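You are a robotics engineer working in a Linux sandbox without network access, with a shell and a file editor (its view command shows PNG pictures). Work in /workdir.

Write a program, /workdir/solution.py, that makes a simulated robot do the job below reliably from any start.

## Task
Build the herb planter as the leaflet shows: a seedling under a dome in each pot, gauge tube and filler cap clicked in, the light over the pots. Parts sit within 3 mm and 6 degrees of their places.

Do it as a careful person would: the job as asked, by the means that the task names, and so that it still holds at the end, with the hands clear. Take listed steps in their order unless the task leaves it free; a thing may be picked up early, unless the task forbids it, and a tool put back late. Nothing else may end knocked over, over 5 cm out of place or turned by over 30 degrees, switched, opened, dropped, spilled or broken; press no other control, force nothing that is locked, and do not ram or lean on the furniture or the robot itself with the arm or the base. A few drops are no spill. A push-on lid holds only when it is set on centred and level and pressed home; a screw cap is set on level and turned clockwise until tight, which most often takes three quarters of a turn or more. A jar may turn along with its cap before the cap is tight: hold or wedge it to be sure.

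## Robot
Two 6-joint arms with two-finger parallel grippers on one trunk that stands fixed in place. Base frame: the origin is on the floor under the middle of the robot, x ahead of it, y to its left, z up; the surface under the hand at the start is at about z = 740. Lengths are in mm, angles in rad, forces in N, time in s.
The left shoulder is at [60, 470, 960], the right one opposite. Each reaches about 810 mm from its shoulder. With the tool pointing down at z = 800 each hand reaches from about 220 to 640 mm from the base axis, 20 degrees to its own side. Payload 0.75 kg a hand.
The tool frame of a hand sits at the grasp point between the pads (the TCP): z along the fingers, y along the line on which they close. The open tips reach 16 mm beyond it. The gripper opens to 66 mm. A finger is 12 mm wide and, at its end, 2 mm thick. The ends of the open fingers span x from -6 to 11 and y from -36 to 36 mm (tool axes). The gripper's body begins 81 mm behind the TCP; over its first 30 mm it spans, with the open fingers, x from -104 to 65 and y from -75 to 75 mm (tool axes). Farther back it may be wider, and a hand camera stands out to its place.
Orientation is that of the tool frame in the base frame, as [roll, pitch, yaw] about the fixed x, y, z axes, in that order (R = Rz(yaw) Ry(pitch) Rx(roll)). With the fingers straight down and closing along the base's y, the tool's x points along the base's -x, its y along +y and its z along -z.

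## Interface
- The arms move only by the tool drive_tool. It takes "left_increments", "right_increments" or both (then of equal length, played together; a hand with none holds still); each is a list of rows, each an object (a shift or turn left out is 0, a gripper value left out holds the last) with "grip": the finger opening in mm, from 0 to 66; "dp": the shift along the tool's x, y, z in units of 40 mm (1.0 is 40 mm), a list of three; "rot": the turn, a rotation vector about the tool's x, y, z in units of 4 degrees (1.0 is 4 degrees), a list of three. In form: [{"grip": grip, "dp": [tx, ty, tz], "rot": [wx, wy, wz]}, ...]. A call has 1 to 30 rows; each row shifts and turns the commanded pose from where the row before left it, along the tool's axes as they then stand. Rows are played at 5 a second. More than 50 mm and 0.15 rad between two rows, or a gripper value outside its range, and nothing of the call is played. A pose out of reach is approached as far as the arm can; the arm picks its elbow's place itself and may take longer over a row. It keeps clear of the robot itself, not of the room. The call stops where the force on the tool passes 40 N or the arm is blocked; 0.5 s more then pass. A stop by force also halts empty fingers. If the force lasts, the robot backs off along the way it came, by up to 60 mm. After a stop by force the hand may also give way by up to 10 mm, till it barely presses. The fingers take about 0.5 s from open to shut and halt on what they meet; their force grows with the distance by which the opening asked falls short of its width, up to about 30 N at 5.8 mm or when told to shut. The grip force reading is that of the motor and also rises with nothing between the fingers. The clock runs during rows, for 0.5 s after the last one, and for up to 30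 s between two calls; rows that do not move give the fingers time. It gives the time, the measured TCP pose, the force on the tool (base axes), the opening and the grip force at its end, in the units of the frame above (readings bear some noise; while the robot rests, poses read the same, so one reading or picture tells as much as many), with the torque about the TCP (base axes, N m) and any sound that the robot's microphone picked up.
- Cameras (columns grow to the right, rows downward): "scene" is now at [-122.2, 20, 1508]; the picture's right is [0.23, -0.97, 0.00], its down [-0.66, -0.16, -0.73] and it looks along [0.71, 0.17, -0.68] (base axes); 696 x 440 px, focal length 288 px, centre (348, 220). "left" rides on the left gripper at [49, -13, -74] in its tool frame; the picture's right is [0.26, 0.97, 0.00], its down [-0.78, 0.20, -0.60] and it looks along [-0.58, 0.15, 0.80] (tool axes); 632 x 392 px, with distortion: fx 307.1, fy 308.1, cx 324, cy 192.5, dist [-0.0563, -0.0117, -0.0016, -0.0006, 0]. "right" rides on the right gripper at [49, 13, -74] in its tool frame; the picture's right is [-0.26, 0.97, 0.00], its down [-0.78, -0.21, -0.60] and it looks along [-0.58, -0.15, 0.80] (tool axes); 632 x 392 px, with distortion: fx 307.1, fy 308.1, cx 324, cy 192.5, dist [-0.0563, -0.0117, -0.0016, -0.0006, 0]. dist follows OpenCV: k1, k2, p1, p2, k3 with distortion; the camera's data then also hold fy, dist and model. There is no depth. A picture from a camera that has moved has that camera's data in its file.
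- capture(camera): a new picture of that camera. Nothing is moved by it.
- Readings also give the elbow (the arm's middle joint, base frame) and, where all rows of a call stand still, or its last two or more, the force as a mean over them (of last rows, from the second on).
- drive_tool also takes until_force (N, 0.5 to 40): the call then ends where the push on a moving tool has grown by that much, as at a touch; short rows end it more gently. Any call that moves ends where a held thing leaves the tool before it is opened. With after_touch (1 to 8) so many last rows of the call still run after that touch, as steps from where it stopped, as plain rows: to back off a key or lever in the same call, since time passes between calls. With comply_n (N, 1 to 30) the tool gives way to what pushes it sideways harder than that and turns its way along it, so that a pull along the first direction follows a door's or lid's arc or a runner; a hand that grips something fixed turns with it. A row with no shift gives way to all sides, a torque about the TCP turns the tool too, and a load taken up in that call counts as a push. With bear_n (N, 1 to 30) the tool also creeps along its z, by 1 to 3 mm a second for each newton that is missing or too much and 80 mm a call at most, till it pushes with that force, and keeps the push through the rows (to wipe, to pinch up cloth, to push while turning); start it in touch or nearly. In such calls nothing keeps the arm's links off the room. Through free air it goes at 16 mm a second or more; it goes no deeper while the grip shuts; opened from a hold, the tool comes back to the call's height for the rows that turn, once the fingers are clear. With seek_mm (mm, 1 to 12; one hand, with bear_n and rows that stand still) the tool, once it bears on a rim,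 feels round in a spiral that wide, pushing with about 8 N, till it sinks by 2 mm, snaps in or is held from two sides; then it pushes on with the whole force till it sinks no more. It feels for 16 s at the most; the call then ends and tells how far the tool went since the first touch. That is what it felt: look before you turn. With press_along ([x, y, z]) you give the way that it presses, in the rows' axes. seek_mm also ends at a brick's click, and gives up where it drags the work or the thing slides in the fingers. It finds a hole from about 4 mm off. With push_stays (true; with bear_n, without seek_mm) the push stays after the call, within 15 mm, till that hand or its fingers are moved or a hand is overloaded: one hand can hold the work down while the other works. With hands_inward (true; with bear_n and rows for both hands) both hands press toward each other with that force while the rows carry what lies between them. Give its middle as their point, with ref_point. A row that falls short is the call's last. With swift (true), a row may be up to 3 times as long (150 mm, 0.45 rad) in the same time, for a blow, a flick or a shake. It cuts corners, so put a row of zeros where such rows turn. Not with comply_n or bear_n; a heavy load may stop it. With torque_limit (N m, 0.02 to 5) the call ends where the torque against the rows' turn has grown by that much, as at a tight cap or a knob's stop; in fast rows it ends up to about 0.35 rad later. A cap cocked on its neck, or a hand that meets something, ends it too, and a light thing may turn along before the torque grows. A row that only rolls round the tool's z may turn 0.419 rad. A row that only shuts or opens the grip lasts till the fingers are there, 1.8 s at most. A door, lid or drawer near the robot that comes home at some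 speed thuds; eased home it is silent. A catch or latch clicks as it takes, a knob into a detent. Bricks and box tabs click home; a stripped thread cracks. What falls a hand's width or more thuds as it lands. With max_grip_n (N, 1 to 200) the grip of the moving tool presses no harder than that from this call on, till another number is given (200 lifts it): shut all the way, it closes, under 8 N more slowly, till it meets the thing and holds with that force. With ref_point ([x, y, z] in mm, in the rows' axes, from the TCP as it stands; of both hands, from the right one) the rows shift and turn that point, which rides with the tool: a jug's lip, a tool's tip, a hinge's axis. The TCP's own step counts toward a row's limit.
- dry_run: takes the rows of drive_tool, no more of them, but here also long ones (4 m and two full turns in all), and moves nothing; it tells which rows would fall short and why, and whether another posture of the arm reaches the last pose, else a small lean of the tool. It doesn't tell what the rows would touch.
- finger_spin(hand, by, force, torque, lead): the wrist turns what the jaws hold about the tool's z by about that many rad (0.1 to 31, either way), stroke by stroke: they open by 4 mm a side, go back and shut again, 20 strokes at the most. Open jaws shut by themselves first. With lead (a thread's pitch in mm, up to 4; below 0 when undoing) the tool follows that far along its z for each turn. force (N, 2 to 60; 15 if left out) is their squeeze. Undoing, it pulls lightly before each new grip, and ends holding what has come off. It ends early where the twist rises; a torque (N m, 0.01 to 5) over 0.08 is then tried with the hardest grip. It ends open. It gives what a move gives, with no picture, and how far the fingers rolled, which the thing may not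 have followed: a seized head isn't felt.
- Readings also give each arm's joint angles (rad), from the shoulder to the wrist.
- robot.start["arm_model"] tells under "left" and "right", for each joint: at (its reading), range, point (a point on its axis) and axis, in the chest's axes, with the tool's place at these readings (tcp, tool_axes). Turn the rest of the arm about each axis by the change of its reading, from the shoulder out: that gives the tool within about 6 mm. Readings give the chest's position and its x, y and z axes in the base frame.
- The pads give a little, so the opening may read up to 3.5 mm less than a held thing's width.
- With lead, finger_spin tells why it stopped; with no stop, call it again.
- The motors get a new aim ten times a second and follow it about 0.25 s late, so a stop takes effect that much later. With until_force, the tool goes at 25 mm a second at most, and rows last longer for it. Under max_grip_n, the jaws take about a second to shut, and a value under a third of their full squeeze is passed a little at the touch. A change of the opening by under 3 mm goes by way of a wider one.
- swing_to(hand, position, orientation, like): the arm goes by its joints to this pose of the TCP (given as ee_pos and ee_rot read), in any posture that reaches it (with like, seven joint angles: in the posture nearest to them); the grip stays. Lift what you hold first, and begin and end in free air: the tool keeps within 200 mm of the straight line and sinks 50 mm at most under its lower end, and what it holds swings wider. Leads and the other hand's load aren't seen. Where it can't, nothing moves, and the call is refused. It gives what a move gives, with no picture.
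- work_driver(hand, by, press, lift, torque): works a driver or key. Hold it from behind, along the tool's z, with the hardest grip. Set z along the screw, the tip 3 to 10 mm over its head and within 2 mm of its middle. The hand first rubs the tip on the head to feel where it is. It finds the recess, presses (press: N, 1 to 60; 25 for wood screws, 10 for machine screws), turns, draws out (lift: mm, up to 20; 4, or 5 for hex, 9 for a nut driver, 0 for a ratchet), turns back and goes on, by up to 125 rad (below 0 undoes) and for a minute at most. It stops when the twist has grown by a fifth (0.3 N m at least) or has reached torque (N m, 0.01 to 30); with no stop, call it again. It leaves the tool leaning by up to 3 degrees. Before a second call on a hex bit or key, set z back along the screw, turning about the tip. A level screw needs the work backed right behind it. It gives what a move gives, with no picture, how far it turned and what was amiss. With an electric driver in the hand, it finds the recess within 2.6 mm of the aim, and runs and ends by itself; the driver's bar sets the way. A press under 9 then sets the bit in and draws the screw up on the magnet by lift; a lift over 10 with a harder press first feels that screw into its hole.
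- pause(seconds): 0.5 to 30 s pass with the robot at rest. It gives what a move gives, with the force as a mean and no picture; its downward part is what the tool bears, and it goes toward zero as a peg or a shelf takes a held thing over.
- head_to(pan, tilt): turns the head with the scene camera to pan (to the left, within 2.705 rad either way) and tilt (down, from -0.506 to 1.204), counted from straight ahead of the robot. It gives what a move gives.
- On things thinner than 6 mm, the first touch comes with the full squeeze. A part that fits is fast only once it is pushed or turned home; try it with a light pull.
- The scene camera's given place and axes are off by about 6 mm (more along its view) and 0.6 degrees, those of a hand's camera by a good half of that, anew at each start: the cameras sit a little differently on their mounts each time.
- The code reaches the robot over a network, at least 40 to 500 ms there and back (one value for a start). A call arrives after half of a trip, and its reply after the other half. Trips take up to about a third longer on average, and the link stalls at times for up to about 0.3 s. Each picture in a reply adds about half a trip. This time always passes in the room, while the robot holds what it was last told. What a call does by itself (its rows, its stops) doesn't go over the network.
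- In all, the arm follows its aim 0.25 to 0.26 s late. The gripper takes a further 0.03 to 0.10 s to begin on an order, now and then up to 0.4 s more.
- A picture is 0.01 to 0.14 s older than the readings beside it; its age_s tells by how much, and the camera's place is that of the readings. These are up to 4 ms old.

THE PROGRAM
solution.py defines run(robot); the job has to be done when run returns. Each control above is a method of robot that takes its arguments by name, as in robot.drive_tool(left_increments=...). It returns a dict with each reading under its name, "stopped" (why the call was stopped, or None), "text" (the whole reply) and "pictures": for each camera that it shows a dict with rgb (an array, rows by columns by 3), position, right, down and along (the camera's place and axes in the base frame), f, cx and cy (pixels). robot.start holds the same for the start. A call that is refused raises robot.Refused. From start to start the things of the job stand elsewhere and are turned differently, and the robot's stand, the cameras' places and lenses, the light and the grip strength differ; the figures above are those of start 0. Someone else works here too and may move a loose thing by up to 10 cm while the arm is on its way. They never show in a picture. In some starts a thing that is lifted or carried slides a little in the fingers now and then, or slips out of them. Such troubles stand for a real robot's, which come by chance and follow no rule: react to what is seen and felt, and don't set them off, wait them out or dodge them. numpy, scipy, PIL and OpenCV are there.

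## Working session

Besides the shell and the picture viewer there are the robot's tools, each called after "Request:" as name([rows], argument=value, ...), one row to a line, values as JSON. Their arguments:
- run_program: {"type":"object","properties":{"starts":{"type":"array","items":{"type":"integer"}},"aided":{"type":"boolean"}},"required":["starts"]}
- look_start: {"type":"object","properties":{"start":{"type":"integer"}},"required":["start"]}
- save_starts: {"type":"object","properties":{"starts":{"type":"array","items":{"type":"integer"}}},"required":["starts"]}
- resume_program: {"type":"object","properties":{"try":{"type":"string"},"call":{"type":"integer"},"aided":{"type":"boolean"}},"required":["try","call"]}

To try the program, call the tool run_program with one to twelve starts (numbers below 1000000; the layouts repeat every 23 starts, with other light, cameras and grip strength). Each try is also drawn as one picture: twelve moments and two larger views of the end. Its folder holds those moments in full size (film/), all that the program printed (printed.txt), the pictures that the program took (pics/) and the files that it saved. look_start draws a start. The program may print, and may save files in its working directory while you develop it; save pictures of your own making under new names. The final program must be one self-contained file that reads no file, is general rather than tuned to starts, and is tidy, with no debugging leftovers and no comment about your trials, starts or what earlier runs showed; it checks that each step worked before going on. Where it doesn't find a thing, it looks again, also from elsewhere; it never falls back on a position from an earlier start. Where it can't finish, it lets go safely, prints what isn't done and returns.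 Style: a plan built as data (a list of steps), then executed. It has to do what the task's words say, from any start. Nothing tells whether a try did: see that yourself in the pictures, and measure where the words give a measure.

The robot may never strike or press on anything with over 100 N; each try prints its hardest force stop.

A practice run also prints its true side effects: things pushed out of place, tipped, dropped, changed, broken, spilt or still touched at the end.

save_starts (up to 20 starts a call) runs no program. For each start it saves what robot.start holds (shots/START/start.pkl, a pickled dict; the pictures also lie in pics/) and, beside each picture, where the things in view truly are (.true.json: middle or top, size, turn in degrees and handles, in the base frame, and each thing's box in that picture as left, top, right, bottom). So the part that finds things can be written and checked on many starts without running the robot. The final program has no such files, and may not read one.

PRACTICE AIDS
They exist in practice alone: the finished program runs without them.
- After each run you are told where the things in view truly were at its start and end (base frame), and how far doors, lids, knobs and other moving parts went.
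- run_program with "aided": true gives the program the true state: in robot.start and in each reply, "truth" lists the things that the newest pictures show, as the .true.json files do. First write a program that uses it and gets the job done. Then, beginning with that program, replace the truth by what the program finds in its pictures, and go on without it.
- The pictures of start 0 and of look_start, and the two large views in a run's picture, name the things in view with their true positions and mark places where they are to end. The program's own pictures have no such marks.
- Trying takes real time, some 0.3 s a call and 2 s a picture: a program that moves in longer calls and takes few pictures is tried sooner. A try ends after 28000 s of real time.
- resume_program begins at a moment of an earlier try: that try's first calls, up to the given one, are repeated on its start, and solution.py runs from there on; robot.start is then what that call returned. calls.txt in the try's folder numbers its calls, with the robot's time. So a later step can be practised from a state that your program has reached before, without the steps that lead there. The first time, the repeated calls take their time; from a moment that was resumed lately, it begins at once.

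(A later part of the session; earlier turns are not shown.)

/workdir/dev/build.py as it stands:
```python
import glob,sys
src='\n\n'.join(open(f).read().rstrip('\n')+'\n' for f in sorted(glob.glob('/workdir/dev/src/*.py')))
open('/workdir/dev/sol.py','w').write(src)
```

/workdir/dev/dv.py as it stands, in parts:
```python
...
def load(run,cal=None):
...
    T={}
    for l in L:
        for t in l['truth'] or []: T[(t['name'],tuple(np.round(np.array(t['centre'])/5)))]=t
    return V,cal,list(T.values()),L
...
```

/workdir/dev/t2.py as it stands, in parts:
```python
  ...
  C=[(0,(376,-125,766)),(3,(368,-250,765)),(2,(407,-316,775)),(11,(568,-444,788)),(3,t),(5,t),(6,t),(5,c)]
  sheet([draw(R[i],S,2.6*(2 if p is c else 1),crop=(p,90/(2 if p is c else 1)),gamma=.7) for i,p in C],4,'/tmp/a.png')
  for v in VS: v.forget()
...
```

```bash
cd /workdir/dev; cat src/30_kinematics.py src/40_vision.py
```

```text
# ---------------------------------------------------------------- kinematics

SHOULDER = {"left": np.array([60.0, 470.0, 960.0]), "right": np.array([60.0, -470.0, 960.0])}
SENSE = {"left": -1, "right": 1}
UPPER_ARM, FOREARM, HAND = np.array([60.0, 0.0, 300.0]), 300.0, 199.8
DOWN = frame(rotation=np.diag([-1.0, 1.0, -1.0]))


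def tool_pose(position, heading, tilt=0.0):
    """The fingers point down, leaning by tilt toward the heading; the camera rides at the rear."""
    return upright(*position, heading) @ turned(y=-tilt) @ DOWN


def forward(side, joints):
    """The tool's pose, and each joint's axis as a unit step in the base frame."""
    links = (SHOULDER[side], 0 * UP, UPPER_ARM, FOREARM * UP, 0 * UP, 0 * UP)
    roll, pitch = SENSE[side] * UP, np.array([0.0, 1.0, 0.0])
    pose, axes = np.eye(4), []
    for link, axis, angle in zip(links, (roll, pitch, pitch, roll, pitch, roll), joints):
        pose = pose @ frame(link, turn(axis * angle))
        way = pose[:3, :3] @ axis
        axes.append(np.r_[way, np.cross(pose[:3, 3], way)])
    return pose @ frame(HAND * UP), np.array(axes).T


def inverse(side, poses):
    """Joint angles (elbow up, wrist bent down) for one pose or an array of them."""
    wrist = poses[..., :3, 3] - HAND * poses[..., :3, 2] - SHOULDER[side]
    span, upper = np.linalg.norm(wrist, axis=-1), length(UPPER_ARM)
    waist = np.arctan2(wrist[..., 1], wrist[..., 0])
    lean = np.arctan2(np.hypot(wrist[..., 0], wrist[..., 1]), wrist[..., 2])
    first = lean - np.arccos(np.clip((upper**2 + span**2 - FOREARM**2) / (2 * upper * span), -1, 1))
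    second = lean + np.arccos(np.clip((FOREARM**2 + span**2 - upper**2) / (2 * FOREARM * span), -1, 1))
    shoulder = first - math.atan2(UPPER_ARM[0], UPPER_ARM[2])
    cw, sw, cs, ss = np.cos(waist), np.sin(waist), np.cos(second), np.sin(second)
    forearm = np.stack([np.stack(row, -1) for row in ((cw * cs, sw * cs, -ss), (-sw, cw, 0 * cw), (cw * ss, sw * ss, cs))], -2)
    rest, sense = forearm @ poses[..., :3, :3], SENSE[side]
    return np.stack([sense * waist, shoulder, second - shoulder, sense * np.arctan2(rest[..., 1, 2], rest[..., 0, 2]),
                     np.arccos(np.clip(rest[..., 2, 2], -1, 1)), sense * np.arctan2(rest[..., 2, 1], -rest[..., 2, 0])], -1)


class Calibration:
    """How an arm truly differs from its readings: joint offsets, sag under gravity and the camera's mount."""

    SPREAD = np.r_[[2.2 * DEG] * 6, [0.4 * DEG] * 3, [0.15 * DEG] * 3, [0.3] * 3]

    def __init__(self, side, given_mount):
        self.side, self.values = side, np.zeros(15)
        self.given_mount = self.seen_mount = given_mount

    @property
    def mount(self):
        return self.seen_mount @ motion(self.values[9:])

    def basis(self, reading):
        """The joint angles at a read pose, and how the offsets and the sag add to each."""
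        joints = inverse(self.side, reading)
        elbow = joints[1] + math.atan2(UPPER_ARM[0], UPPER_ARM[2])
        out = reading[:2, 2] @ (math.cos(joints[0]), SENSE[self.side] * math.sin(joints[0]))
        fore = math.sin(joints[1] + joints[2])
        basis = np.eye(6, 9)
        basis[1, 6] = math.sin(elbow) + 0.7 * fore + 0.2 * out - 1.3
        basis[2, 7] = fore + 0.3 * out - 0.9
        basis[4, 8] = out
        return joints, basis

    def true_pose(self, reading):
        joints, basis = self.basis(reading)
        return forward(self.side, joints + basis @ self.values[:9])[0] @ invert(forward(self.side, joints)[0]) @ reading

    def reading_for(self, pose):
        reading = pose
        for _ in range(4):
            reading = pose @ invert(self.true_pose(reading)) @ reading
        return reading

    def slopes(self, reading, camera):
        """How the camera's pose moves with each of the values."""
        joints, basis = self.basis(reading)
        return np.c_[forward(self.side, joints + basis @ self.values[:9])[1] @ basis, adjoint(camera)]
# ---------------------------------------------------------------- pictures

# One finger's hull: x, distance from the gripping plane, z in the tool's axes; and its three plain edges.
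FINGER = np.array([(-0.32, -0.73, 12.74), (9.92, -0.58, 13.0), (9.15, 1.25, 13.0), (-22.9, 5.4, -51), (23.0, 28.6, -53.5),
                   (26, 6, -51), (-23, 28, -53), (21, 30, -76), (-21, 30, -76), (21, 7, -76), (-21, 7, -76)])
FINGER_EDGES = ((0, 3, 0.05, 0.7, 16), (0, 1, 0.2, 0.8, 5), (2, 4, 0.05, 0.6, 16))


def finger_corners(gap):
    return [(FINGER + (0, gap / 2, 0)) * (1, sign, 1) for sign in (1, -1)]


class Fingers:
    """The open fingers as a shape in the tool's axes."""

    clear, marks, middle, radius = False, (), np.zeros(3), 60.0

    def __init__(self, gap):
        lines = [(corners[a], corners[b] - corners[a], np.linspace(*shares)[:, None])
                 for corners in finger_corners(gap) for a, b, *shares in FINGER_EDGES]
        self.points = np.vstack([start + shares * way for start, way, shares in lines])
        self.spans = np.vstack([(shares[1] - shares[0] + 0 * shares) * way for _, way, shares in lines])

    def edges(self, eye):
        return self.points, self.spans


class Thing:
    def __init__(self, shape, pose):
        self.shape, self.pose = shape, pose

    @property
    def middle(self):
        return carry(self.pose, self.shape.middle)

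    def distance(self, points):
        return self.shape.distance(carry(invert(self.pose), points))

    def hides(self, points, eye):
        back = invert(self.pose)
        return self.shape.blocks(carry(back, points), carry(back, eye), 0.6)


def ramp(values, low, high):
    return np.clip((values - low) / (high - low), 0, 1)


class View:
    """One picture, with the camera's pose as the calibration corrects it."""

    def __init__(self, picture, calibration=None, gap=66.0):
        left, _, right = np.linalg.svd(np.array([picture["right"], picture["down"], picture["along"]], float).T)
        self.given = frame(picture["position"], left @ right)
        self.focal = np.array([picture["f"], picture.get("fy", picture["f"])])
        self.centre = np.array([picture["cx"], picture["cy"]])
        self.lens = np.array(picture.get("dist", np.zeros(5)), float)
        self.rgb = np.asarray(picture["rgb"], np.uint8)
        self.calibration, self.gap = calibration, gap
        self.reading = calibration and self.given @ invert(calibration.given_mount)
        self.slack = np.zeros(6)
        self.spread = np.repeat((0.07 * DEG, 0.4) if calibration else (0.8 * DEG, 8.0), 3)
        self.balance = np.zeros(3, np.float32)
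        self.layers = {}
        self.update()

    def update(self):
        if self.calibration:
            self.tool = self.calibration.true_pose(self.reading)
            self.pose = self.tool @ self.calibration.mount @ motion(self.slack)
        else:
            self.pose = self.given @ motion(self.slack)
        self.eye = self.pose[:3, 3]

    def pixels(self, local):
        """Where points given in the camera's axes show; far outside if they are not in front."""
        depth = np.maximum(local[..., 2], 1e-3)
        x, y = local[..., 0] / depth, local[..., 1] / depth
        k1, k2, p1, p2, _ = self.lens.tolist()
        x, y = np.clip(x, -50, 50), np.clip(y, -50, 50)
        r2 = np.minimum(x * x + y * y, 2.2)
        gain = 1 + r2 * (k1 + r2 * k2) + 2 * (p1 * y + p2 * x) * (r2 < 2.2)
        return np.stack([(x * gain + p2 * r2) * float(self.focal[0]) + float(self.centre[0]),
                         (y * gain + p1 * r2) * float(self.focal[1]) + float(self.centre[1])], -1)

    def project(self, points):
        return self.pixels((points - self.eye) @ self.pose[:3, :3])

    def layer(self, name):
        if name not in self.layers:
            self.layers[name] = self.make_layer(name)
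        return self.layers[name]

    def make_layer(self, name):
        if name == "open":
            return self.open_area()
        if isinstance(name, str):
            return np.rint(255 * self.colour(name)).astype(np.uint8)
        smooth = cv2.GaussianBlur(self.rgb.astype(np.float32), (0, 0), 0.8)
        gx, gy = (cv2.Sobel(smooth, cv2.CV_32F, *order, scale=0.125) for order in ((1, 0), (0, 1)))
        xx, yy, xy = (gx * gx).sum(2), (gy * gy).sum(2), (gx * gy).sum(2)
        field = np.dstack([xx - yy, 2 * xy]) / (xx + yy + 16)[..., None] * self.layer("open")[..., None]
        return np.rint(127 * cv2.GaussianBlur(field, (0, 0), name)).astype(np.int8)

    def open_area(self):
        """1 where the picture shows the room, 0 on the fingers and at the border."""
        area = np.zeros(self.rgb.shape[:2], np.uint8)
        area[3:-3, 3:-3] = 1
        if self.calibration:
            to_camera = invert(self.calibration.mount)
            for corners in finger_corners(self.gap):
                between = np.linspace(0, 1, 9)[:, None, None, None]
                local = carry(to_camera, (corners[:, None] * between + corners * (1 - between)).reshape(-1, 3))
                hull = cv2.convexHull(np.rint(self.pixels(local[local[:, 2] > 8])).astype(np.int32))
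                cv2.fillConvexPoly(area, hull, 0)
                cv2.polylines(area, [hull], True, 0, 7)
        return area

    def colour(self, name):
        """How well each pixel matches a named colour, from 0 to 1."""
        logs = np.log(cv2.GaussianBlur(self.rgb.astype(np.float32), (0, 0), 0.8) + 8) - self.balance
        red, green, blue = logs.transpose(2, 0, 1)
        light = logs.mean(2)
        if name == "green":
            return ramp(green - (red + blue) / 2, 0.14, 0.24) * ramp(green - red, 0, 0.06) * ramp(light, 3.0, 3.4)
        if name == "blue":
            return ramp(blue - red, 0.2, 0.4) * ramp(light, 3.0, 3.4)
        if name == "white":
            return ramp(light, 4.85, 5.15) * ramp(np.abs(blue - red), 0.35, 0.2) * ramp(green - (red + blue) / 2, 0.14, 0.08)
        if name == "black":
            return ramp(light, 3.9, 3.5) * ramp(red - blue, 0.3, 0.15) * ramp(green - (red + blue) / 2, 0.25, 0.15)
        if name == "brown":
            return ramp(light, 4.3, 3.9) * ramp(red - blue, 0.0, 0.2)
        if name == "orange":
            return ramp(red - blue, 0.35, 0.6) * ramp(green - (red + blue) / 2, 0.04, 0.12) * ramp(light, 4.2, 4.6)
        return ramp(red - green, 0.3, 0.55) * ramp(red, 4.0, 4.4)

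    def unexplained(self, things):
        """The open area without what the known things cover."""
        area = self.layer("open").copy()
        for thing in things:
            local = carry(invert(self.pose) @ thing.pose, thing.shape.skin)
            if self.faces(thing) and (local[:, 2] > 20).any():
                hull = cv2.convexHull(np.rint(self.pixels(local[local[:, 2] > 20])).astype(np.int32))
                cv2.fillConvexPoly(area, hull, 0)
                cv2.polylines(area, [hull], True, 0, 3)
        return area

    def look_up(self, name, pixels):
        layer = self.layer(name) if isinstance(name, (str, float)) else name
        columns = np.clip(pixels[..., 0] + 0.5, 0, layer.shape[1] - 1).astype(np.intp)
        rows = np.clip(pixels[..., 1] + 0.5, 0, layer.shape[0] - 1).astype(np.intp)
        return layer[rows, columns]

    def shows(self, points, others=()):
        """Which points lie in the open part of the picture and behind none of the other things."""
        shown = self.look_up("open", self.project(points)) > 0
        for other in others:
            if other.shape.clear or not shown.any():
                continue
            ways, middle = points - self.eye, other.middle - self.eye
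            along = np.clip(ways @ middle / (ways * ways).sum(1), 0, 1)
            near = np.flatnonzero(shown & (np.linalg.norm(along[:, None] * ways - middle, axis=1) < other.shape.radius))
            if len(near):
                shown[near] = ~other.hides(points[near], self.eye)
        return shown

    def faces(self, thing):
        """Whether any of the thing may be in the picture."""
        local = carry(invert(self.pose), thing.middle)
        return bool((np.abs(local[:2]) - local[2] * np.array([1.2, 0.75]) < 1.6 * thing.shape.radius).all())

    def find_edges(self, pixels, normals, reach):
        """For each pixel, the way along its normal to the likeliest edge, and whether there is one."""
        ways = np.arange(-reach - 1.5, reach + 1.6, 0.5)
        spots = (pixels[:, None] + ways[:, None] * normals[:, None]).astype(np.float32)
        aside = (normals[:, None, ::-1] * (1, -1)).astype(np.float32)
        if "smooth" not in self.layers:
            self.layers["smooth"] = cv2.GaussianBlur(self.rgb.astype(np.float32), (0, 0), 0.6)
        profile = sum(cv2.remap(self.layers["smooth"], spots + k * aside, None, cv2.INTER_LINEAR) for k in (-1, 0, 1)) / 3
        slope = np.linalg.norm(profile[:, 4:] - profile[:, :-4] + 2 * (profile[:, 3:-1] - profile[:, 1:-3]), axis=2) / 4
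        before, peak, after, ways = slope[:, :-2], slope[:, 1:-1], slope[:, 2:], ways[3:-3]
        merit = peak / (peak + 8) * np.exp(-(ways / reach) ** 2) * ((peak >= before) & (peak > after) & (peak > 2.5))
        pick = np.arange(len(pixels)), merit.argmax(1)
        bend = np.minimum(before[pick] - 2 * peak[pick] + after[pick], -1e-6)
        found = ways[pick[1]] + 0.25 * np.clip((before[pick] - after[pick]) / bend, -1, 1)
        return found, (merit[pick] > 0) * np.minimum(peak[pick] / 8, 1)

    def forget(self):
        self.layers.clear()


# ---------------------------------------------------------------- fitting models to pictures

class Outline:
    """The edges of one thing that one view shows, and where the picture has them."""

    def __init__(self, view, thing, scene):
        self.view, self.thing = view, thing
        points, spans = thing.shape.edges(carry(invert(thing.pose), view.eye))
        shown = view.shows(carry(thing.pose, points), [other for other in scene if other is not thing])
        self.points, self.spans = points[shown], spans[shown]

    def measure(self, reach):
        pixels = self.view.project(carry(self.thing.pose, self.points))
        along = (self.view.project(carry(self.thing.pose, self.points + 0.1 * self.spans)) - pixels) * 10
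        stretch = np.linalg.norm(along, axis=1) + 1e-9
        self.normals = along[:, ::-1] * (1, -1) / stretch[:, None]
        way, self.strength = self.view.find_edges(pixels, self.normals, reach)
        self.found = pixels + way[:, None] * self.normals
        self.weights = np.minimum(stretch / 5, 1)

    def misses(self):
        return ((self.found - self.view.project(carry(self.thing.pose, self.points))) * self.normals).sum(1)

    def slopes(self):
        """How far each edge moves in the picture with a small step of the thing, in the base frame."""
        points = carry(self.thing.pose, self.points)
        pixels = self.view.project(points[:, None] + np.r_[np.zeros((1, 3)), 0.1 * np.eye(3)])
        shifts = ((pixels[:, 1:] - pixels[:, :1]) * self.normals[:, None]).sum(2) * 10
        return np.c_[np.cross(points, shifts), shifts]

    def equations(self, scale):
        misses, slopes = self.misses(), self.slopes()
        weights = self.weights * self.strength / (1 + (misses / scale) ** 2) ** 2 / scale**2
        weights /= 1 + self.weights.sum() / 80
        return slopes.T @ (weights[:, None] * slopes), slopes.T @ (weights * misses)

    def support(self):
        """How much edge lies where the model has it, and how much there should be."""
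        return np.array([self.weights @ ((self.strength > 0) & (np.abs(self.misses()) < 1.1)), self.weights.sum()])


class Fit:
    """A thing's pose as a step from a first guess, with its spread in the axes of an anchor."""

    def __init__(self, thing, spread, anchor=None):
        self.thing, self.guess, self.spread = thing, thing.pose, np.array(spread, float)
        self.anchor = frame(thing.pose[:3, 3]) if anchor is None else anchor
        self.step, self.doubt, self.agreed, self.seen = np.zeros(6), self.spread, 0.0, 0.0

    def update(self):
        self.thing.pose = self.anchor @ motion(self.step) @ invert(self.anchor) @ self.guess

    def slopes(self):
        return adjoint(self.anchor @ frame(self.step[3:]))

    @property
    def support(self):
        return self.agreed / max(self.seen, 1e-6)


def spread_of(shift, height, tilt, yaw):
    return np.array([tilt * DEG, tilt * DEG, yaw * DEG, shift, shift, height])


def adjust(views, fits, scene, reaches=(5, 3, 2), calibrate=False):
    """Moves the things, and with calibrate the cameras too, till the models' edges lie on the pictures'."""
    unknowns = {id(fit): (fit.step, fit.spread) for fit in fits}
    for view in views if calibrate else ():
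        unknowns[id(view)] = (view.slack, view.spread)
        if view.calibration:
            unknowns[id(view.calibration)] = (view.calibration.values, Calibration.SPREAD)
    ends = np.cumsum([len(values) for values, _ in unknowns.values()])
    places = {key: np.arange(end - len(unknowns[key][0]), end) for key, end in zip(unknowns, ends)}
    firmness = np.concatenate([spread for _, spread in unknowns.values()]) ** -2.0
    for index, reach in enumerate(reaches):
        if index in (0, len(reaches) - 1):
            outlines = [(fit, Outline(view, fit.thing, scene)) for view in views for fit in fits if view.faces(fit.thing)]
            outlines = [(fit, outline) for fit, outline in outlines if len(outline.points) > 3]
        for _, outline in outlines:
            outline.measure(reach)
        for _ in range(3):
            matrix, pull = np.diag(firmness), -firmness * np.concatenate([values for values, _ in unknowns.values()])
            cameras = {view: camera_slopes(view) for view in views} if calibrate else {}
            for fit, outline in outlines:
                terms = [(id(fit), fit.slopes())] + cameras.get(outline.view, [])
                place, slopes = np.concatenate([places[key] for key, _ in terms]), np.hstack([s for _, s in terms])
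                own_matrix, own_pull = outline.equations(0.4 * reach)
                matrix[np.ix_(place, place)] += slopes.T @ own_matrix @ slopes
                pull[place] += slopes.T @ own_pull
            change = np.linalg.solve(matrix, pull)
            for key, (values, _) in unknowns.items():
                values += change[places[key]]
            for item in fits + list(cameras):
                item.update()
    doubts = np.sqrt(np.diag(np.linalg.inv(matrix)))
    for fit in fits:
        fit.doubt = doubts[places[id(fit)]]
        fit.agreed, fit.seen = sum((outline.support() for owner, outline in outlines if owner is fit), np.zeros(2))
    return outlines


def camera_slopes(view):
    terms = [(id(view), -adjoint(view.pose))]
    if view.calibration:
        terms.append((id(view.calibration), -view.calibration.slopes(view.reading, view.pose)))
    return terms
```

```bash
cd /workdir/dev; cat src/50_search.py dv.py; cat ../solution.py; cat xlib.py
```

```text
# ---------------------------------------------------------------- searching pictures

class Template:
    """A thing's edges and colour marks in one view, to be tried at many poses near its own."""

    def __init__(self, view, thing, area=None, scene=(), most=60):
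        self.view, self.area = view, view.layer("open") if area is None else area
        points, spans = thing.shape.edges(carry(invert(thing.pose), view.eye))
        points, spans = carry(thing.pose, points), spans @ thing.pose[:3, :3].T
        along = (view.project(points + 0.1 * spans) - view.project(points)) * 10
        stretch = np.minimum(np.linalg.norm(along, axis=1), 40) + 1e-9
        for other in scene:
            if other is not thing and not other.shape.clear:
                stretch[other.hides(points, view.eye)] = 1e-9
        picks = np.searchsorted(np.cumsum(stretch), (np.arange(most) + 0.5) / most * stretch.sum())
        angles = 2 * np.arctan2(along[picks, 0], -along[picks, 1])
        self.points, self.normals = points[picks], np.c_[np.cos(angles), np.sin(angles)].astype(np.float32)
        self.marks = [(colour, carry(thing.pose, marks)) for colour, marks in thing.shape.marks]
        self.weight = min(1.0, 400 / length(thing.middle - view.eye)) ** 2

    def pixels(self, points, moves):
        poses = (invert(self.view.pose) @ moves).astype(np.float32)
        return self.view.pixels(points.astype(np.float32) @ poses[:, :3, :3].transpose(0, 2, 1) + poses[:, None, :3, 3])

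    def edge_score(self, moves, blur):
        """For each move, the agreement of the edges in view, and the share that is in view."""
        pixels = self.pixels(self.points, moves)
        shown = self.view.look_up(self.area, pixels)
        agreement = (self.view.look_up(blur, pixels) * self.normals).sum(2) * (max(1.0, 0.6 * blur) / 127)
        return self.weight * np.array([(agreement * shown).mean(1), shown.mean(1)])

    def colour_score(self, moves):
        total = np.zeros((2, len(moves)))
        for colour, points in self.marks:
            pixels = self.pixels(points, moves)
            shown = self.view.look_up(self.area, pixels)
            match = self.view.look_up(colour.removeprefix("not "), pixels) / 255
            total += [((1 - match if colour.startswith("not ") else match) * shown).mean(1), shown.mean(1)]
        return self.weight * total / max(len(self.marks), 1)


def share(score):
    return score[0] / (score[1] + 0.15)


def likeness(templates, moves, blur):
    return share(sum(t.edge_score(moves, blur) for t in templates)) + share(sum(t.colour_score(moves) for t in templates))


def climb(score, spread, rounds, count):
    """The best step that sampling finds, drawing ever closer round the best samples."""
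    random, spread = np.random.default_rng(0), np.asarray(spread, float)
    middle, scatter = np.zeros(len(spread)), np.eye(len(spread))
    best = middle
    for index in range(rounds):
        draws = middle + random.normal(size=(count, len(spread))) @ np.linalg.cholesky(scatter).T
        draws[0] = best
        leaders = draws[np.argsort(-score(draws * spread, index / rounds))[:max(6, count // 12)]]
        scatter = 0.3 * scatter + 0.7 * (leaders - middle).T @ (leaders - middle) / len(leaders)
        middle, best = leaders.mean(0), leaders[0]
    return best * spread


def snap(fit, views, spread, areas=None, scene=()):
    """Moves a fit's thing to where it looks most like the pictures, within about the spread."""
    thing, free = fit.thing, np.flatnonzero(spread)
    templates = [Template(view, thing, areas and areas[view], scene) for view in views if view.faces(thing)]
    if not templates:
        return 0.0
    anchor = fit.anchor @ motion(fit.step)

    def moves(steps):
        return anchor @ motions(steps @ np.eye(6)[free]) @ invert(anchor)

    def score(steps, progress):
        return likeness(templates, moves(steps), 3.0 if progress < 0.5 else 1.0) - 0.004 * ((steps / spread[free]) ** 2).sum(1)

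    best = moves(climb(score, spread[free], 8, 50 * len(free))[None])
    fit.step[:] = step_of(invert(fit.anchor) @ best[0] @ anchor)
    fit.update()
    return float(likeness(templates, best, 1.0)[0])


def scan(shape, attitude, yaws, views, areas, spots, ground):
    """How much the shape, in an attitude, looks like the pictures at each spot: the best score and yaw."""
    scores = np.zeros((len(yaws), len(spots)))
    tiles = np.unique(np.floor(spots / 160), axis=0, return_inverse=True)[1].ravel()
    for tile in range(tiles.max() + 1):
        members = np.flatnonzero(tiles == tile)
        middle = spots[members].mean(0)
        moves = motions(np.c_[np.zeros((len(members), 3)), spots[members] - middle, ground(spots[members])])
        centres = moves[:, :3, 3] + (*middle, 20)
        seeing = [view for view in views if view.look_up(areas[view], view.project(centres)).any()]
        for index, yaw in enumerate(yaws if seeing else ()):
            thing = Thing(shape, upright(*middle, 0, yaw) @ attitude)
            lifted, shifts = Thing(shape, raised(thing.pose, TABLE)), moves @ frame(-TABLE * UP)
            templates = [Template(view, lifted, areas[view], most=28) for view in seeing]
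            if shape.marks:
                scores[index, members] = share(sum(t.colour_score(shifts) for t in templates))
            else:
                scores[index, members] = share(sum(t.edge_score(shifts, 1.0) for t in templates))
    return scores.max(0), np.asarray(yaws)[scores.argmax(0)]


def find_mount(views):
    """Finds where the camera sits on its hand from the fingers' outlines, which all its pictures share."""
    calibration, blend = views[0].calibration, copy.copy(views[0])
    blend.rgb = np.mean([view.rgb for view in views], 0).astype(np.uint8)
    blend.calibration, blend.given, blend.layers = None, calibration.given_mount, {}
    blend.update()
    fingers, spread = Thing(Fingers(blend.gap), np.eye(4)), np.r_[[0.3 * DEG] * 3, 3.0, 3.0, 6.0]
    fit = Fit(fingers, spread, blend.pose)
    template = Template(blend, fingers)

    def score(steps, progress):
        moves = blend.pose @ motions(np.c_[0 * steps, steps]) @ invert(blend.pose)
        return template.edge_score(moves, 7.0 if progress < 0.5 else 3.0)[0]

    fit.step[3:] = climb(score, 1.3 * spread[3:], 8, 400)
    fit.update()
    adjust([blend], [fit], (), (8, 5, 3, 2, 2))
    if fit.support > 0.6:
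        calibration.seen_mount = invert(fingers.pose) @ calibration.given_mount
    for view in views:
        view.forget()
        view.update()
    return fit.support


def align(views, things):
    """Finds an arm's joint offsets roughly, so that its pictures agree with the things already known."""
    calibration = views[0].calibration
    templates = {view: [Template(view, thing, scene=things, most=50) for thing in things if view.faces(thing)] for view in views}
    tool, axes = forward(calibration.side, np.mean([inverse(calibration.side, view.reading) for view in views], 0))
    offsets = np.linalg.solve(axes, adjoint(tool))
    slopes = {view: adjoint(invert(view.pose)) @ calibration.slopes(view.reading, view.pose)[:, :6] @ offsets for view in views}
    spread = np.r_[[3 * DEG] * 3, [4.0] * 3, 7.0, 7.0]

    def score(steps, progress):
        total = -0.02 * ((steps / spread) ** 2).sum(1)
        for view, group in templates.items():
            moves = view.pose @ np.linalg.inv(motions(steps[:, :6] @ slopes[view].T)) @ invert(view.pose)
            moves[:, :2, 3] += steps[:, 6:]
            for template in group:
                matched, shown = template.colour_score(moves)
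                total += matched - 0.6 * shown + template.edge_score(moves, 7.0 if progress < 0.6 else 3.0)[0]
        return total

    calibration.values[:6] += offsets @ climb(score, spread, 12, 250)[:6]
    for view in views:
        view.update()
import os; os.environ['OMP_NUM_THREADS']=os.environ['OPENBLAS_NUM_THREADS']='1'
import sys,pickle,time,glob; sys.path.insert(0,'/workdir/dev')
exec(open('/workdir/dev/build.py').read())
import sol; from sol import *
from show import sheet
np.set_printoptions(suppress=True,linewidth=170,precision=2)
def reading_of(rd,side): return frame(rd[side+'_ee_pos'],Rotation.from_euler('xyz',rd[side+'_ee_rot']).as_matrix())
MOUNT={'left':frame((48.6,-12.8,-73.9),turn((-0.544,-0.419,1.265))),'right':frame((48.6,12.8,-74.3),turn((-0.448,-0.583,1.760)))}
def load(run,cal=None):
    L=pickle.load(open(f'/workdir/runs/{run}/log.pkl','rb')); cal=cal or {s:Calibration(s,MOUNT[s]) for s in SHOULDER}
    V=[View(l['pic']) if l['cam']=='scene' else View(l['pic'],cal[l['cam']],l['read'][l['cam']+'_finger_gap']) for l in L]
    T={}
    for l in L:
        for t in l['truth'] or []: T[(t['name'],tuple(np.round(np.array(t['centre'])/5)))]=t
    return V,cal,list(T.values()),L
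NAMES={'planter trough':'TROUGH','planter deck':'DECK','seedling pot':'POT','basil seedling':'SEEDLING','seedling dome':'DOME','level float':'FLOAT','light post':'POST'}
def true_things(T):
    out=[]
    for t in T:
        if t['name'] in NAMES:
            th=Thing(getattr(sol,NAMES[t['name']]),upright(*t['centre'][:2],t['foot_top_z'][0],t['yaw']*DEG))
            if not any(length(o.middle-th.middle)<8 for o in out): out.append(th)
    return out
def draw(view,things,z=1,scene=None,gamma=1,crop=None,mask=True):
    im=(255*(view.rgb[...,::-1]/255.)**gamma).astype('u1')
    if mask:
        m=view.layer('open'); im[(m==0)&(cv2.dilate(m,np.ones((3,3)))>0)]=(255,0,255)
    im=cv2.resize(im,None,fx=z,fy=z,interpolation=cv2.INTER_CUBIC)
    for t in things:
        if not view.faces(t): continue
        o=Outline(view,t,things if scene is None else scene)
        if not len(o.points): continue
        o.measure(2); ok=(o.strength>0)&(abs(o.misses())<1.1)
        for u,k in zip((view.project(carry(t.pose,o.points))+.5)*z-.5,ok):
            cv2.circle(im,tuple(np.rint(u*8).astype(int).tolist()),8 if z>1.4 else 4,(0,255,255) if k else (0,0,255),-1,cv2.LINE_AA,3)
    if crop is not None:
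        c=(view.project(np.array(crop[0],float))*z).astype(int); r=int(crop[1]*z); im=np.pad(im,((r,r),(r,r),(0,0))); c=np.clip(c,0,[im.shape[1]-2*r,im.shape[0]-2*r]); im=im[c[1]:c[1]+2*r,c[0]:c[0]+2*r]
    return im

def topdown(v,z,x0=200,x1=850,y0=-650,y1=750,res=1.5):
    X,Y=np.meshgrid(np.arange(x1,x0,-res),np.arange(y1,y0,-res),indexing='ij'); u=v.project(np.stack([X,Y,0*X+z],-1)).astype('f4')
    return cv2.remap(v.rgb[...,::-1],u,None,cv2.INTER_LINEAR),v.look_up('open',u)
def calibrated(s):
    V,cal,T,L=load(f'011_start{s}'); S=true_things(T)
    for side in cal:
        vs=[v for v in V if v.calibration is cal[side]]; sup=find_mount(vs); assert sup>.6,(s,side,sup)
        align(vs,[t for t in S if t.shape in(TROUGH,DECK,POT)])
    F=[Fit(t,spread_of(.4,.3,2 if t.shape is DECK else .1,.4)) for t in S]
    adjust(V,F,S,(10,7,5,3,2,2),True)
    for v in V: v.forget()
    return V,S,F
import sys; sys.path.insert(0,'/workdir/dev')
from xlib import *
RS=[(350,0,980,40,10),(370,-110,1000,110,-15),(460,-70,980,70,15),(320,-80,1000,10,-15),(260,-210,1030,10,-10),(500,-170,990,70,0),(470,-290,980,-40,-10),(540,-370,980,40,-10),(440,-530,1010,110,-15),(370,-400,1030,20,-25)]
LS=[(310,-180,1040,10,-20),(320,-50,990,10,-10),(400,-100,980,70,10),(440,-140,1010,130,-25),(410,-360,1050,30,-25),(540,-440,1020,-50,-20),(450,-450,990,-30,-15),(400,-380,980,-85,5)]
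def run(robot):
    L=Arm(robot,'left'); R=Arm(robot,'right')
    L.go([170,560,1020],tool(30,0),verbose=False); R.go([170,-560,1020],tool(-30,0),verbose=False)
    robot.head_to(pan=0,tilt=.85); R.cap('scene','scene')
    for A,sg,S in ((R,1,RS),(L,-1,LS)):
        A.go([300,-250*sg,1020],tool(20*sg,0),verbose=False,step=48,hold=0)
        for x,y,z,h,t in S:
            A.go([x,y*sg,z],tool(h*sg,t),verbose=False,step=48); A.cap('survey')
        A.go([170,-560*sg,1020],tool(-30*sg,0),verbose=False,step=48)
    save()
import numpy as np, pickle, os, sys, time
from scipy.spatial.transform import Rotation as Rot
def Rz(a): return Rot.from_euler('z',a,degrees=True).as_matrix()
def Ry(a): return Rot.from_euler('y',a,degrees=True).as_matrix()
def Rx(a): return Rot.from_euler('x',a,degrees=True).as_matrix()
DOWN=np.diag([-1.,1,-1])
SH={'left':np.array([60,470,960.]),'right':np.array([60,-470,960.])}
CAMP={'left':np.array([49,-13,-74.]),'right':np.array([49,13,-74.])}
CAMR={'left':np.array([[0.26,0.97,0],[-.78,.2,-.6],[-.58,.15,.8]]).T,'right':np.array([[-0.26,0.97,0],[-.78,-.21,-.6],[-.58,-.15,.8]]).T}
def tool(head,tilt): return Rz(head)@Ry(-tilt)@DOWN
def wristdist(side,p,R): return np.linalg.norm(p-199.7*R[:,2]-SH[side])
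def view(side,target,R,dist,px=(324,85)):
    d=CAMR[side]@np.array([(px[0]-324)/307,(px[1]-192)/308,1.]); d/=np.linalg.norm(d)
    return np.array(target,float)-R@(CAMP[side]+dist*d)
def lowest(p,R):
    pts=np.array([[x,y,-81] for x in(-104,65) for y in(-75,75)]+[[0,36,16],[0,-36,16]])
    return (pts@R.T+p)[:,2].min()
LOG=[]
class Arm:
    def __init__(s,robot,side):
        s.r=robot; s.side=side; s.read(robot.start); s.cp=s.p.copy(); s.cR=s.R.copy()
    def read(s,d):
        s.p=np.array(d[s.side+'_ee_pos']); s.R=Rot.from_euler('xyz',d[s.side+'_ee_rot']).as_matrix(); s.d=d
    def rows(s,p,R,step=35,rstep=0.13):
        dp=p-s.cp; rv=Rot.from_matrix(s.cR.T@R).as_rotvec()
        n=max(1,int(np.ceil(max(np.linalg.norm(dp)/step,np.linalg.norm(rv)/rstep))))
        rows=[]; Rc=s.cR.copy()
        for i in range(n):
            rows.append({'dp':list(map(float,Rc.T@dp/n/40)),'rot':list(map(float,np.degrees(rv/n)/4))})
            Rc=Rc@Rot.from_rotvec(rv/n).as_matrix()
        return rows
    def go(s,p,R,grip=None,step=35,hold=2,verbose=True,**kw):
        p=np.array(p,float)
        if wristdist(s.side,p,R)>598: print('UNREACH',s.side,p,wristdist(s.side,p,R)); return None
        rows=s.rows(p,R,step)+[{} for _ in range(hold)]
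        if grip is not None: rows[0]['grip']=grip
        for i in range(0,len(rows),30):
            d=s.r.drive_tool(**{s.side+'_increments':rows[i:i+30]},**kw)
        s.cp=p; s.cR=R; s.read(d)
        if verbose: print(s.side,'cmd',p.round(),'err',np.round(s.p-p,1),np.round(np.degrees(Rot.from_matrix(s.R@R.T).as_rotvec()),2),d['stopped'],d['clock'], d[s.side+'_contact_force'])
        return d
    def cap(s,tag,cam=None):
        cam=cam or s.side
        d=s.r.capture(camera=cam); LOG.append(dict(tag=tag,cam=cam,pic=d['pictures'][cam],truth=d.get('truth'),read={k:v for k,v in s.d.items() if k not in('pictures','truth')})); return d
def save(): pickle.dump(LOG,open('log.pkl','wb'))
def rv(v): return Rot.from_rotvec(v).as_matrix()
def fk(side,q):
    sg=1 if side=='right' else -1
    p=np.array([60,-470.*sg,960]); R=rv([0,0,sg*q[0]])@rv([0,q[1],0]); p=p+R@[60,0,300]
    R=R@rv([0,q[2],0]); p=p+R@[0,0,300]
    R=R@rv([0,0,sg*q[3]])@rv([0,q[4],0])@rv([0,0,sg*q[5]])
    return p+R@[0,0,199.8],R
def ik(side,p,R):
    sg=1 if side=='right' else -1
    w=p-199.8*R[:,2]-SH[side]; d=np.linalg.norm(w); a=np.hypot(60,300); b=300.
    yaw=np.arctan2(w[1],w[0]); el=np.arctan2(np.hypot(w[0],w[1]),w[2])
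    u=el-np.arccos(np.clip((a*a+d*d-b*b)/(2*a*d),-1,1)); f=el+np.arccos(np.clip((b*b+d*d-a*a)/(2*b*d),-1,1))
    q1=u-np.arctan2(60,300); M=(rv([0,0,yaw])@rv([0,f,0])).T@R
    return np.array([sg*yaw,q1,f-q1,sg*np.arctan2(M[1,2],M[0,2]),np.arccos(np.clip(M[2,2],-1,1)),sg*np.arctan2(M[2,1],-M[2,0])])
```

View /workdir/start0/pics/000_scene.png

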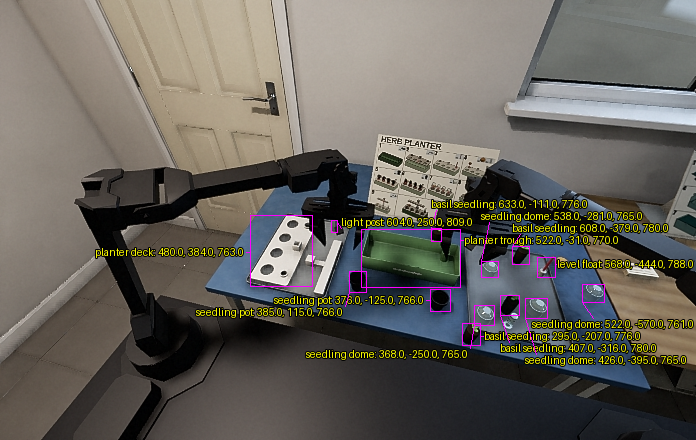

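```bash
cd /workdir/dev; cat show.py t2.py dims.py | head -120; cat > t9.py <<'E'
from dv import *
ims=[]
for s in range(23,35):
    V,cal,T,L=load(f'011_start{s}')
    im=V[0].rgb[...,::-1][60:330,90:640].copy()
    cv2.putText(im,str(s),(5,20),0,.7,(0,255,255),2); ims.append(im)
rows=[np.hstack(ims[i:i+3]) for i in range(0,12,3)]
cv2.imwrite('/tmp/a.png',np.vstack(rows))
E
python t9.py
```

```text
import pickle,cv2,numpy as np,sys
def sheet(ims,cols,out):
    h=max(i.shape[0] for i in ims); w=max(i.shape[1] for i in ims)
    ims=[np.pad(i,((0,h-i.shape[0]),(0,w-i.shape[1]),(0,0))) for i in ims]
    while len(ims)%cols: ims.append(ims[0]*0)
    cv2.imwrite(out,np.vstack([np.hstack(ims[i:i+cols]) for i in range(0,len(ims),cols)]))
if __name__=='__main__':
    L=pickle.load(open(sys.argv[1]+'/log.pkl','rb'))
    idx=eval(sys.argv[2]); g=float(sys.argv[4]) if len(sys.argv)>4 else 1
    ims=[]
    for i in idx:
        if i>=len(L): continue
        im=(255*(L[i]['pic']['rgb'][...,::-1]/255.)**g).astype('u1').copy()
        cv2.putText(im,f"{i} {L[i]['tag']}",(5,385),0,0.6,(0,255,255),2); ims.append(im)
    sheet(ims,3 if len(ims)>4 else 2,sys.argv[3])
from dims import *
V,S=pickle.load(open('/tmp/close.pkl','rb')); S=[Thing(getattr(sol,n.upper()),p) for n,p in S]
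R=V['right'][:14]; Lf=V['left']; VS=R+Lf
S+=[Thing(TUBE,upright(355,-313,744)),Thing(CAP,upright(631,-515,740))]
def mk(name,f,**kw):
    def make(**p):
        P=f(**p); ln=()
        if isinstance(P,tuple): P,ln=P
        s=Shape(name,P,lines=ln,**kw); s.lines=ln; return s
    return make
M={'pot':(mk('pot',lambda r0,r1,z1,R,H,ri,zi,rj:[disc(0,z1,r0,r1),disc(z1,H,R),disc(2,zi,13.5,rj,hole=True),disc(zi,H,ri,hole=True)]),dict(r0=15.5,r1=20.6,z1=43,R=24.5,H=53,ri=22,zi=47,rj=18.6)),
'seedling':(mk('seedling',lambda r0,r1,z1,r2,z2:[disc(0,z1,r0,r1),disc(z1,z2,r1,r2)],hidden=[disc(63,71,9)]),dict(r0=12,r1=16,z1=55,r2=12,z2=57)),
'dome':(mk('dome',lambda r0,r1,z1,r2,H:[disc(0,z1,r0,r1),disc(z1,H,r1,r2)],clear=True),dict(r0=21,r1=21,z1=30,r2=10,H=43)),
'float':(mk('float',lambda r0,z1,r2,H:[disc(0,z1,r0),disc(z1,H,r2)]),dict(r0=9,z1=22,r2=3,H=88)),
'trough':(mk('trough',lambda hx,hy,H,c,w,zf,rw,ri,zw:[block(0,H,hx,hy,c),block(zf,H,hx-w,hy-w,c-w,hole=True),disc(zf,zw,rw,at=GAUGE),disc(zf,zw,ri,at=GAUGE,hole=True)]),dict(hx=150,hy=64,H=60,c=8,w=3,zf=3,rw=12.5,ri=10,zw=43)),
'deck':(mk('deck',lambda hx,hy,c,t,rh,go,gi,gz,fo,fi,fz,so,si,sz:[block(14-t,14,hx,hy,c),*(disc(14-t,14,rh,at=a,hole=True) for a in HOLES),disc(14,gz,go,at=GAUGE),disc(14-t,gz,gi,at=GAUGE,hole=True),disc(14,fz,fo,at=FILLER),disc(14-t,fz,fi,at=FILLER,hole=True),block(14,sz,so,so,at=SOCKET),block(14,sz,si,si,at=SOCKET,hole=True)]),dict(hx=150,hy=64,c=8,t=4,rh=21.25,go=13.5,gi=9.45,gz=20,fo=16,fi=12.9,fz=20,so=13,si=8.3,sz=38)),
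'post':(mk('post',lambda h,H:[block(0,H,h,h)]),dict(h=8,H=130)),
'cap':(mk('cap',lambda r0,z1,r1,H:[disc(0,z1,r0),disc(z1,H,r1)]),dict(r0=12.6,z1=8,r1=17.5,H=18)),
'tube':(mk('tube',lambda r0,z0,rf,z1,r1,H,a,b,c:([disc(0,z0,r0),disc(z0,z1,rf),disc(z1,H,r1)],[(a,r1),(b,r1),(c,r1)]),clear=True),dict(r0=9.2,z0=7,rf=14,z1=10,r1=9.5,H=60,a=28,b=40,c=52)),
}
if __name__=='__main__':
  for rep in range(2):
    for k,(make,par) in M.items():
        ts=[t for t in S if t.shape.name==k]
        M[k]=(make,fitdims(make,par,VS,ts,S,spread_of(2,.1,.02,1),rounds=(4,3,3,2,2) if rep==0 else (2,2,2)))
    F=[Fit(t,spread_of(.4,.2,.05,.4)) for t in S]; adjust(VS,F,S,(3,2,2),True)
    for v in VS: v.forget()
  print([ (v.calibration.values[:12]/DEG,v.calibration.values[12:]) for v in (R[0],Lf[0])])
  t=S[-2].middle;c=S[-1].middle
  C=[(0,(376,-125,766)),(3,(368,-250,765)),(2,(407,-316,775)),(11,(568,-444,788)),(3,t),(5,t),(6,t),(5,c)]
  sheet([draw(R[i],S,2.6*(2 if p is c else 1),crop=(p,90/(2 if p is c else 1)),gamma=.7) for i,p in C],4,'/tmp/a.png')
  for v in VS: v.forget()
  pickle.dump((V,[(t.shape.name,t.pose) for t in S]),open('/tmp/close2.pkl','wb'))
from dv import *
def onz(v,uv,z):
    from scipy.optimize import least_squares
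    return np.r_[least_squares(lambda p:v.project(np.r_[p,z])-uv,v.eye[:2]+v.pose[:2,2]*200).x,z]
def raw(shape,eye):
    parts=[p.ring(z,r) for p in shape.drawn for z,r in ((p.z0,p.r0),(p.z1,p.r1))]+[s for p in shape.drawn for s in p.sides(eye)]+[disc(0,1,r).ring(z,r) for z,r in getattr(shape,'lines',())]
    return np.vstack([p[0] for p in parts])
def fitdims(make,par,views,things,scene,spread,rounds=(3,2,2,2,2),fixed=(),sig=2.,pairs=None):
    """pairs: list of (views,things,scene)"""
    from scipy.spatial import cKDTree
    keys=[k for k in par if k not in fixed]; par=dict(par); p0=dict(par); groups=pairs or [(views,things,scene)]
    groups=[(V,[Fit(t,spread) for t in ts],S) for V,ts,S in groups]
    for reach in rounds:
        shape=make(**par); alts=[make(**{**par,k:par[k]+.02}) for k in keys]
        A=np.eye(len(keys))/sig**2; b=-np.array([par[k]-p0[k] for k in keys])/sig**2; sup=np.zeros(2)
        for V,F,S in groups:
          for f in F:
            f.thing.shape=shape
          for f in F:
            O=adjust(V,[f],S,(reach,)); n=len(keys); H=np.zeros((n+6,n+6)); g=np.zeros(n+6); H[n:,n:]=np.diag(f.spread**-2.); g[n:]=-f.step*f.spread**-2.
            for _,o in O:
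                eye=carry(invert(f.thing.pose),o.view.eye); sl=o.slopes(); cols=[]; R0=raw(shape,eye); idx=cKDTree(R0).query(o.points)[1]
                for a in alts:
                    R1=raw(a,eye); d=(R1[idx] if len(R1)==len(R0) else R1[cKDTree(R1).query(o.points)[1]])-o.points; d[np.linalg.norm(d,axis=1)>.1]=0
                    cols.append(((d@f.thing.pose[:3,:3].T)*sl[:,3:]).sum(1)/.02)
                J=np.c_[np.array(cols).T,sl@f.slopes()]; m=o.misses(); sc=.4*reach; w=o.weights*o.strength/(1+(m/sc)**2)**2/sc**2
                H+=J.T@(w[:,None]*J); g+=J.T@(w*m); sup+=o.support()
            K=H[:n,n:]@np.linalg.inv(H[n:,n:]); A+=H[:n,:n]-K@H[n:,:n]; b+=g[:n]-K@g[n:]
        d=np.linalg.solve(A,b)
        for k,x in zip(keys,d): par[k]+=1.3*x
    sd=np.sqrt(np.diag(np.linalg.inv(A))); shape=make(**par)
    for V,F,S in groups:
        for f in F: f.thing.shape=shape
    print(shape.name,' '.join(f'{k}={par[k]:.2f}({s:.2f})' for k,s in zip(keys,sd)),'support %.2f'%(sup[0]/sup[1]))
    return par
def closeups():
    V0,cal,T,L=load('011_start23'); S=true_things(T)
    out={}
    for run,side,dq in (('007_start0','right',[0.29,-0.81,0.92,-0.6,-1.42,0.83]),('006_start0','left',[-1.2,-0.58,0.57,2.98,-0.48,1.71])):
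        cal={s:Calibration(s) for s in SHOULDER}; cal[side].values[:6]=np.array(dq)*DEG
        if side=='left': cal[side].values[12:]=(3,-3.4,-7.9)
        V,cal,_,L=load(run,cal); out[side]=V
        if side=='right': V=V[:14]
        F=[Fit(t,spread_of(.4,.2,.05,.4)) for t in S]
        adjust(V,F,S,(16,12,10,7,5,3),True)
        for v in V: v.forget()
        adjust(V,F,S,(4,3,2,2),True)
        print(cal[side].values[:12]/DEG,cal[side].values[12:],[(f.thing.shape.name,round(float(f.support),2)) for f in F if f.seen>20])
    return out,S
if __name__=='__main__':
    V,S=closeups(); R=V['right']
    for v in R+V['left']: v.forget()
    pickle.dump((V,[(t.shape.name,t.pose) for t in S]),open('/tmp/close.pkl','wb'))
    print(onz(R[4],(302,75),744+8),onz(R[10],(332,69),758),[onz(V['left'][14],u,770) for u in((339,100),(400,122),(386,174),(328,151))])
    C=[(0,(376,-125,766)),(1,(376,-125,766)),(2,(368,-250,765)),(3,(368,-250,765)),(2,(407,-316,775)),(6,(295,-207,775)),(11,(568,-444,788)),(12,(558,-144,770))]
    sheet([draw(R[i],S,2.6,crop=(p,90),gamma=.7) for i,p in C],4,'/tmp/a.png')
```

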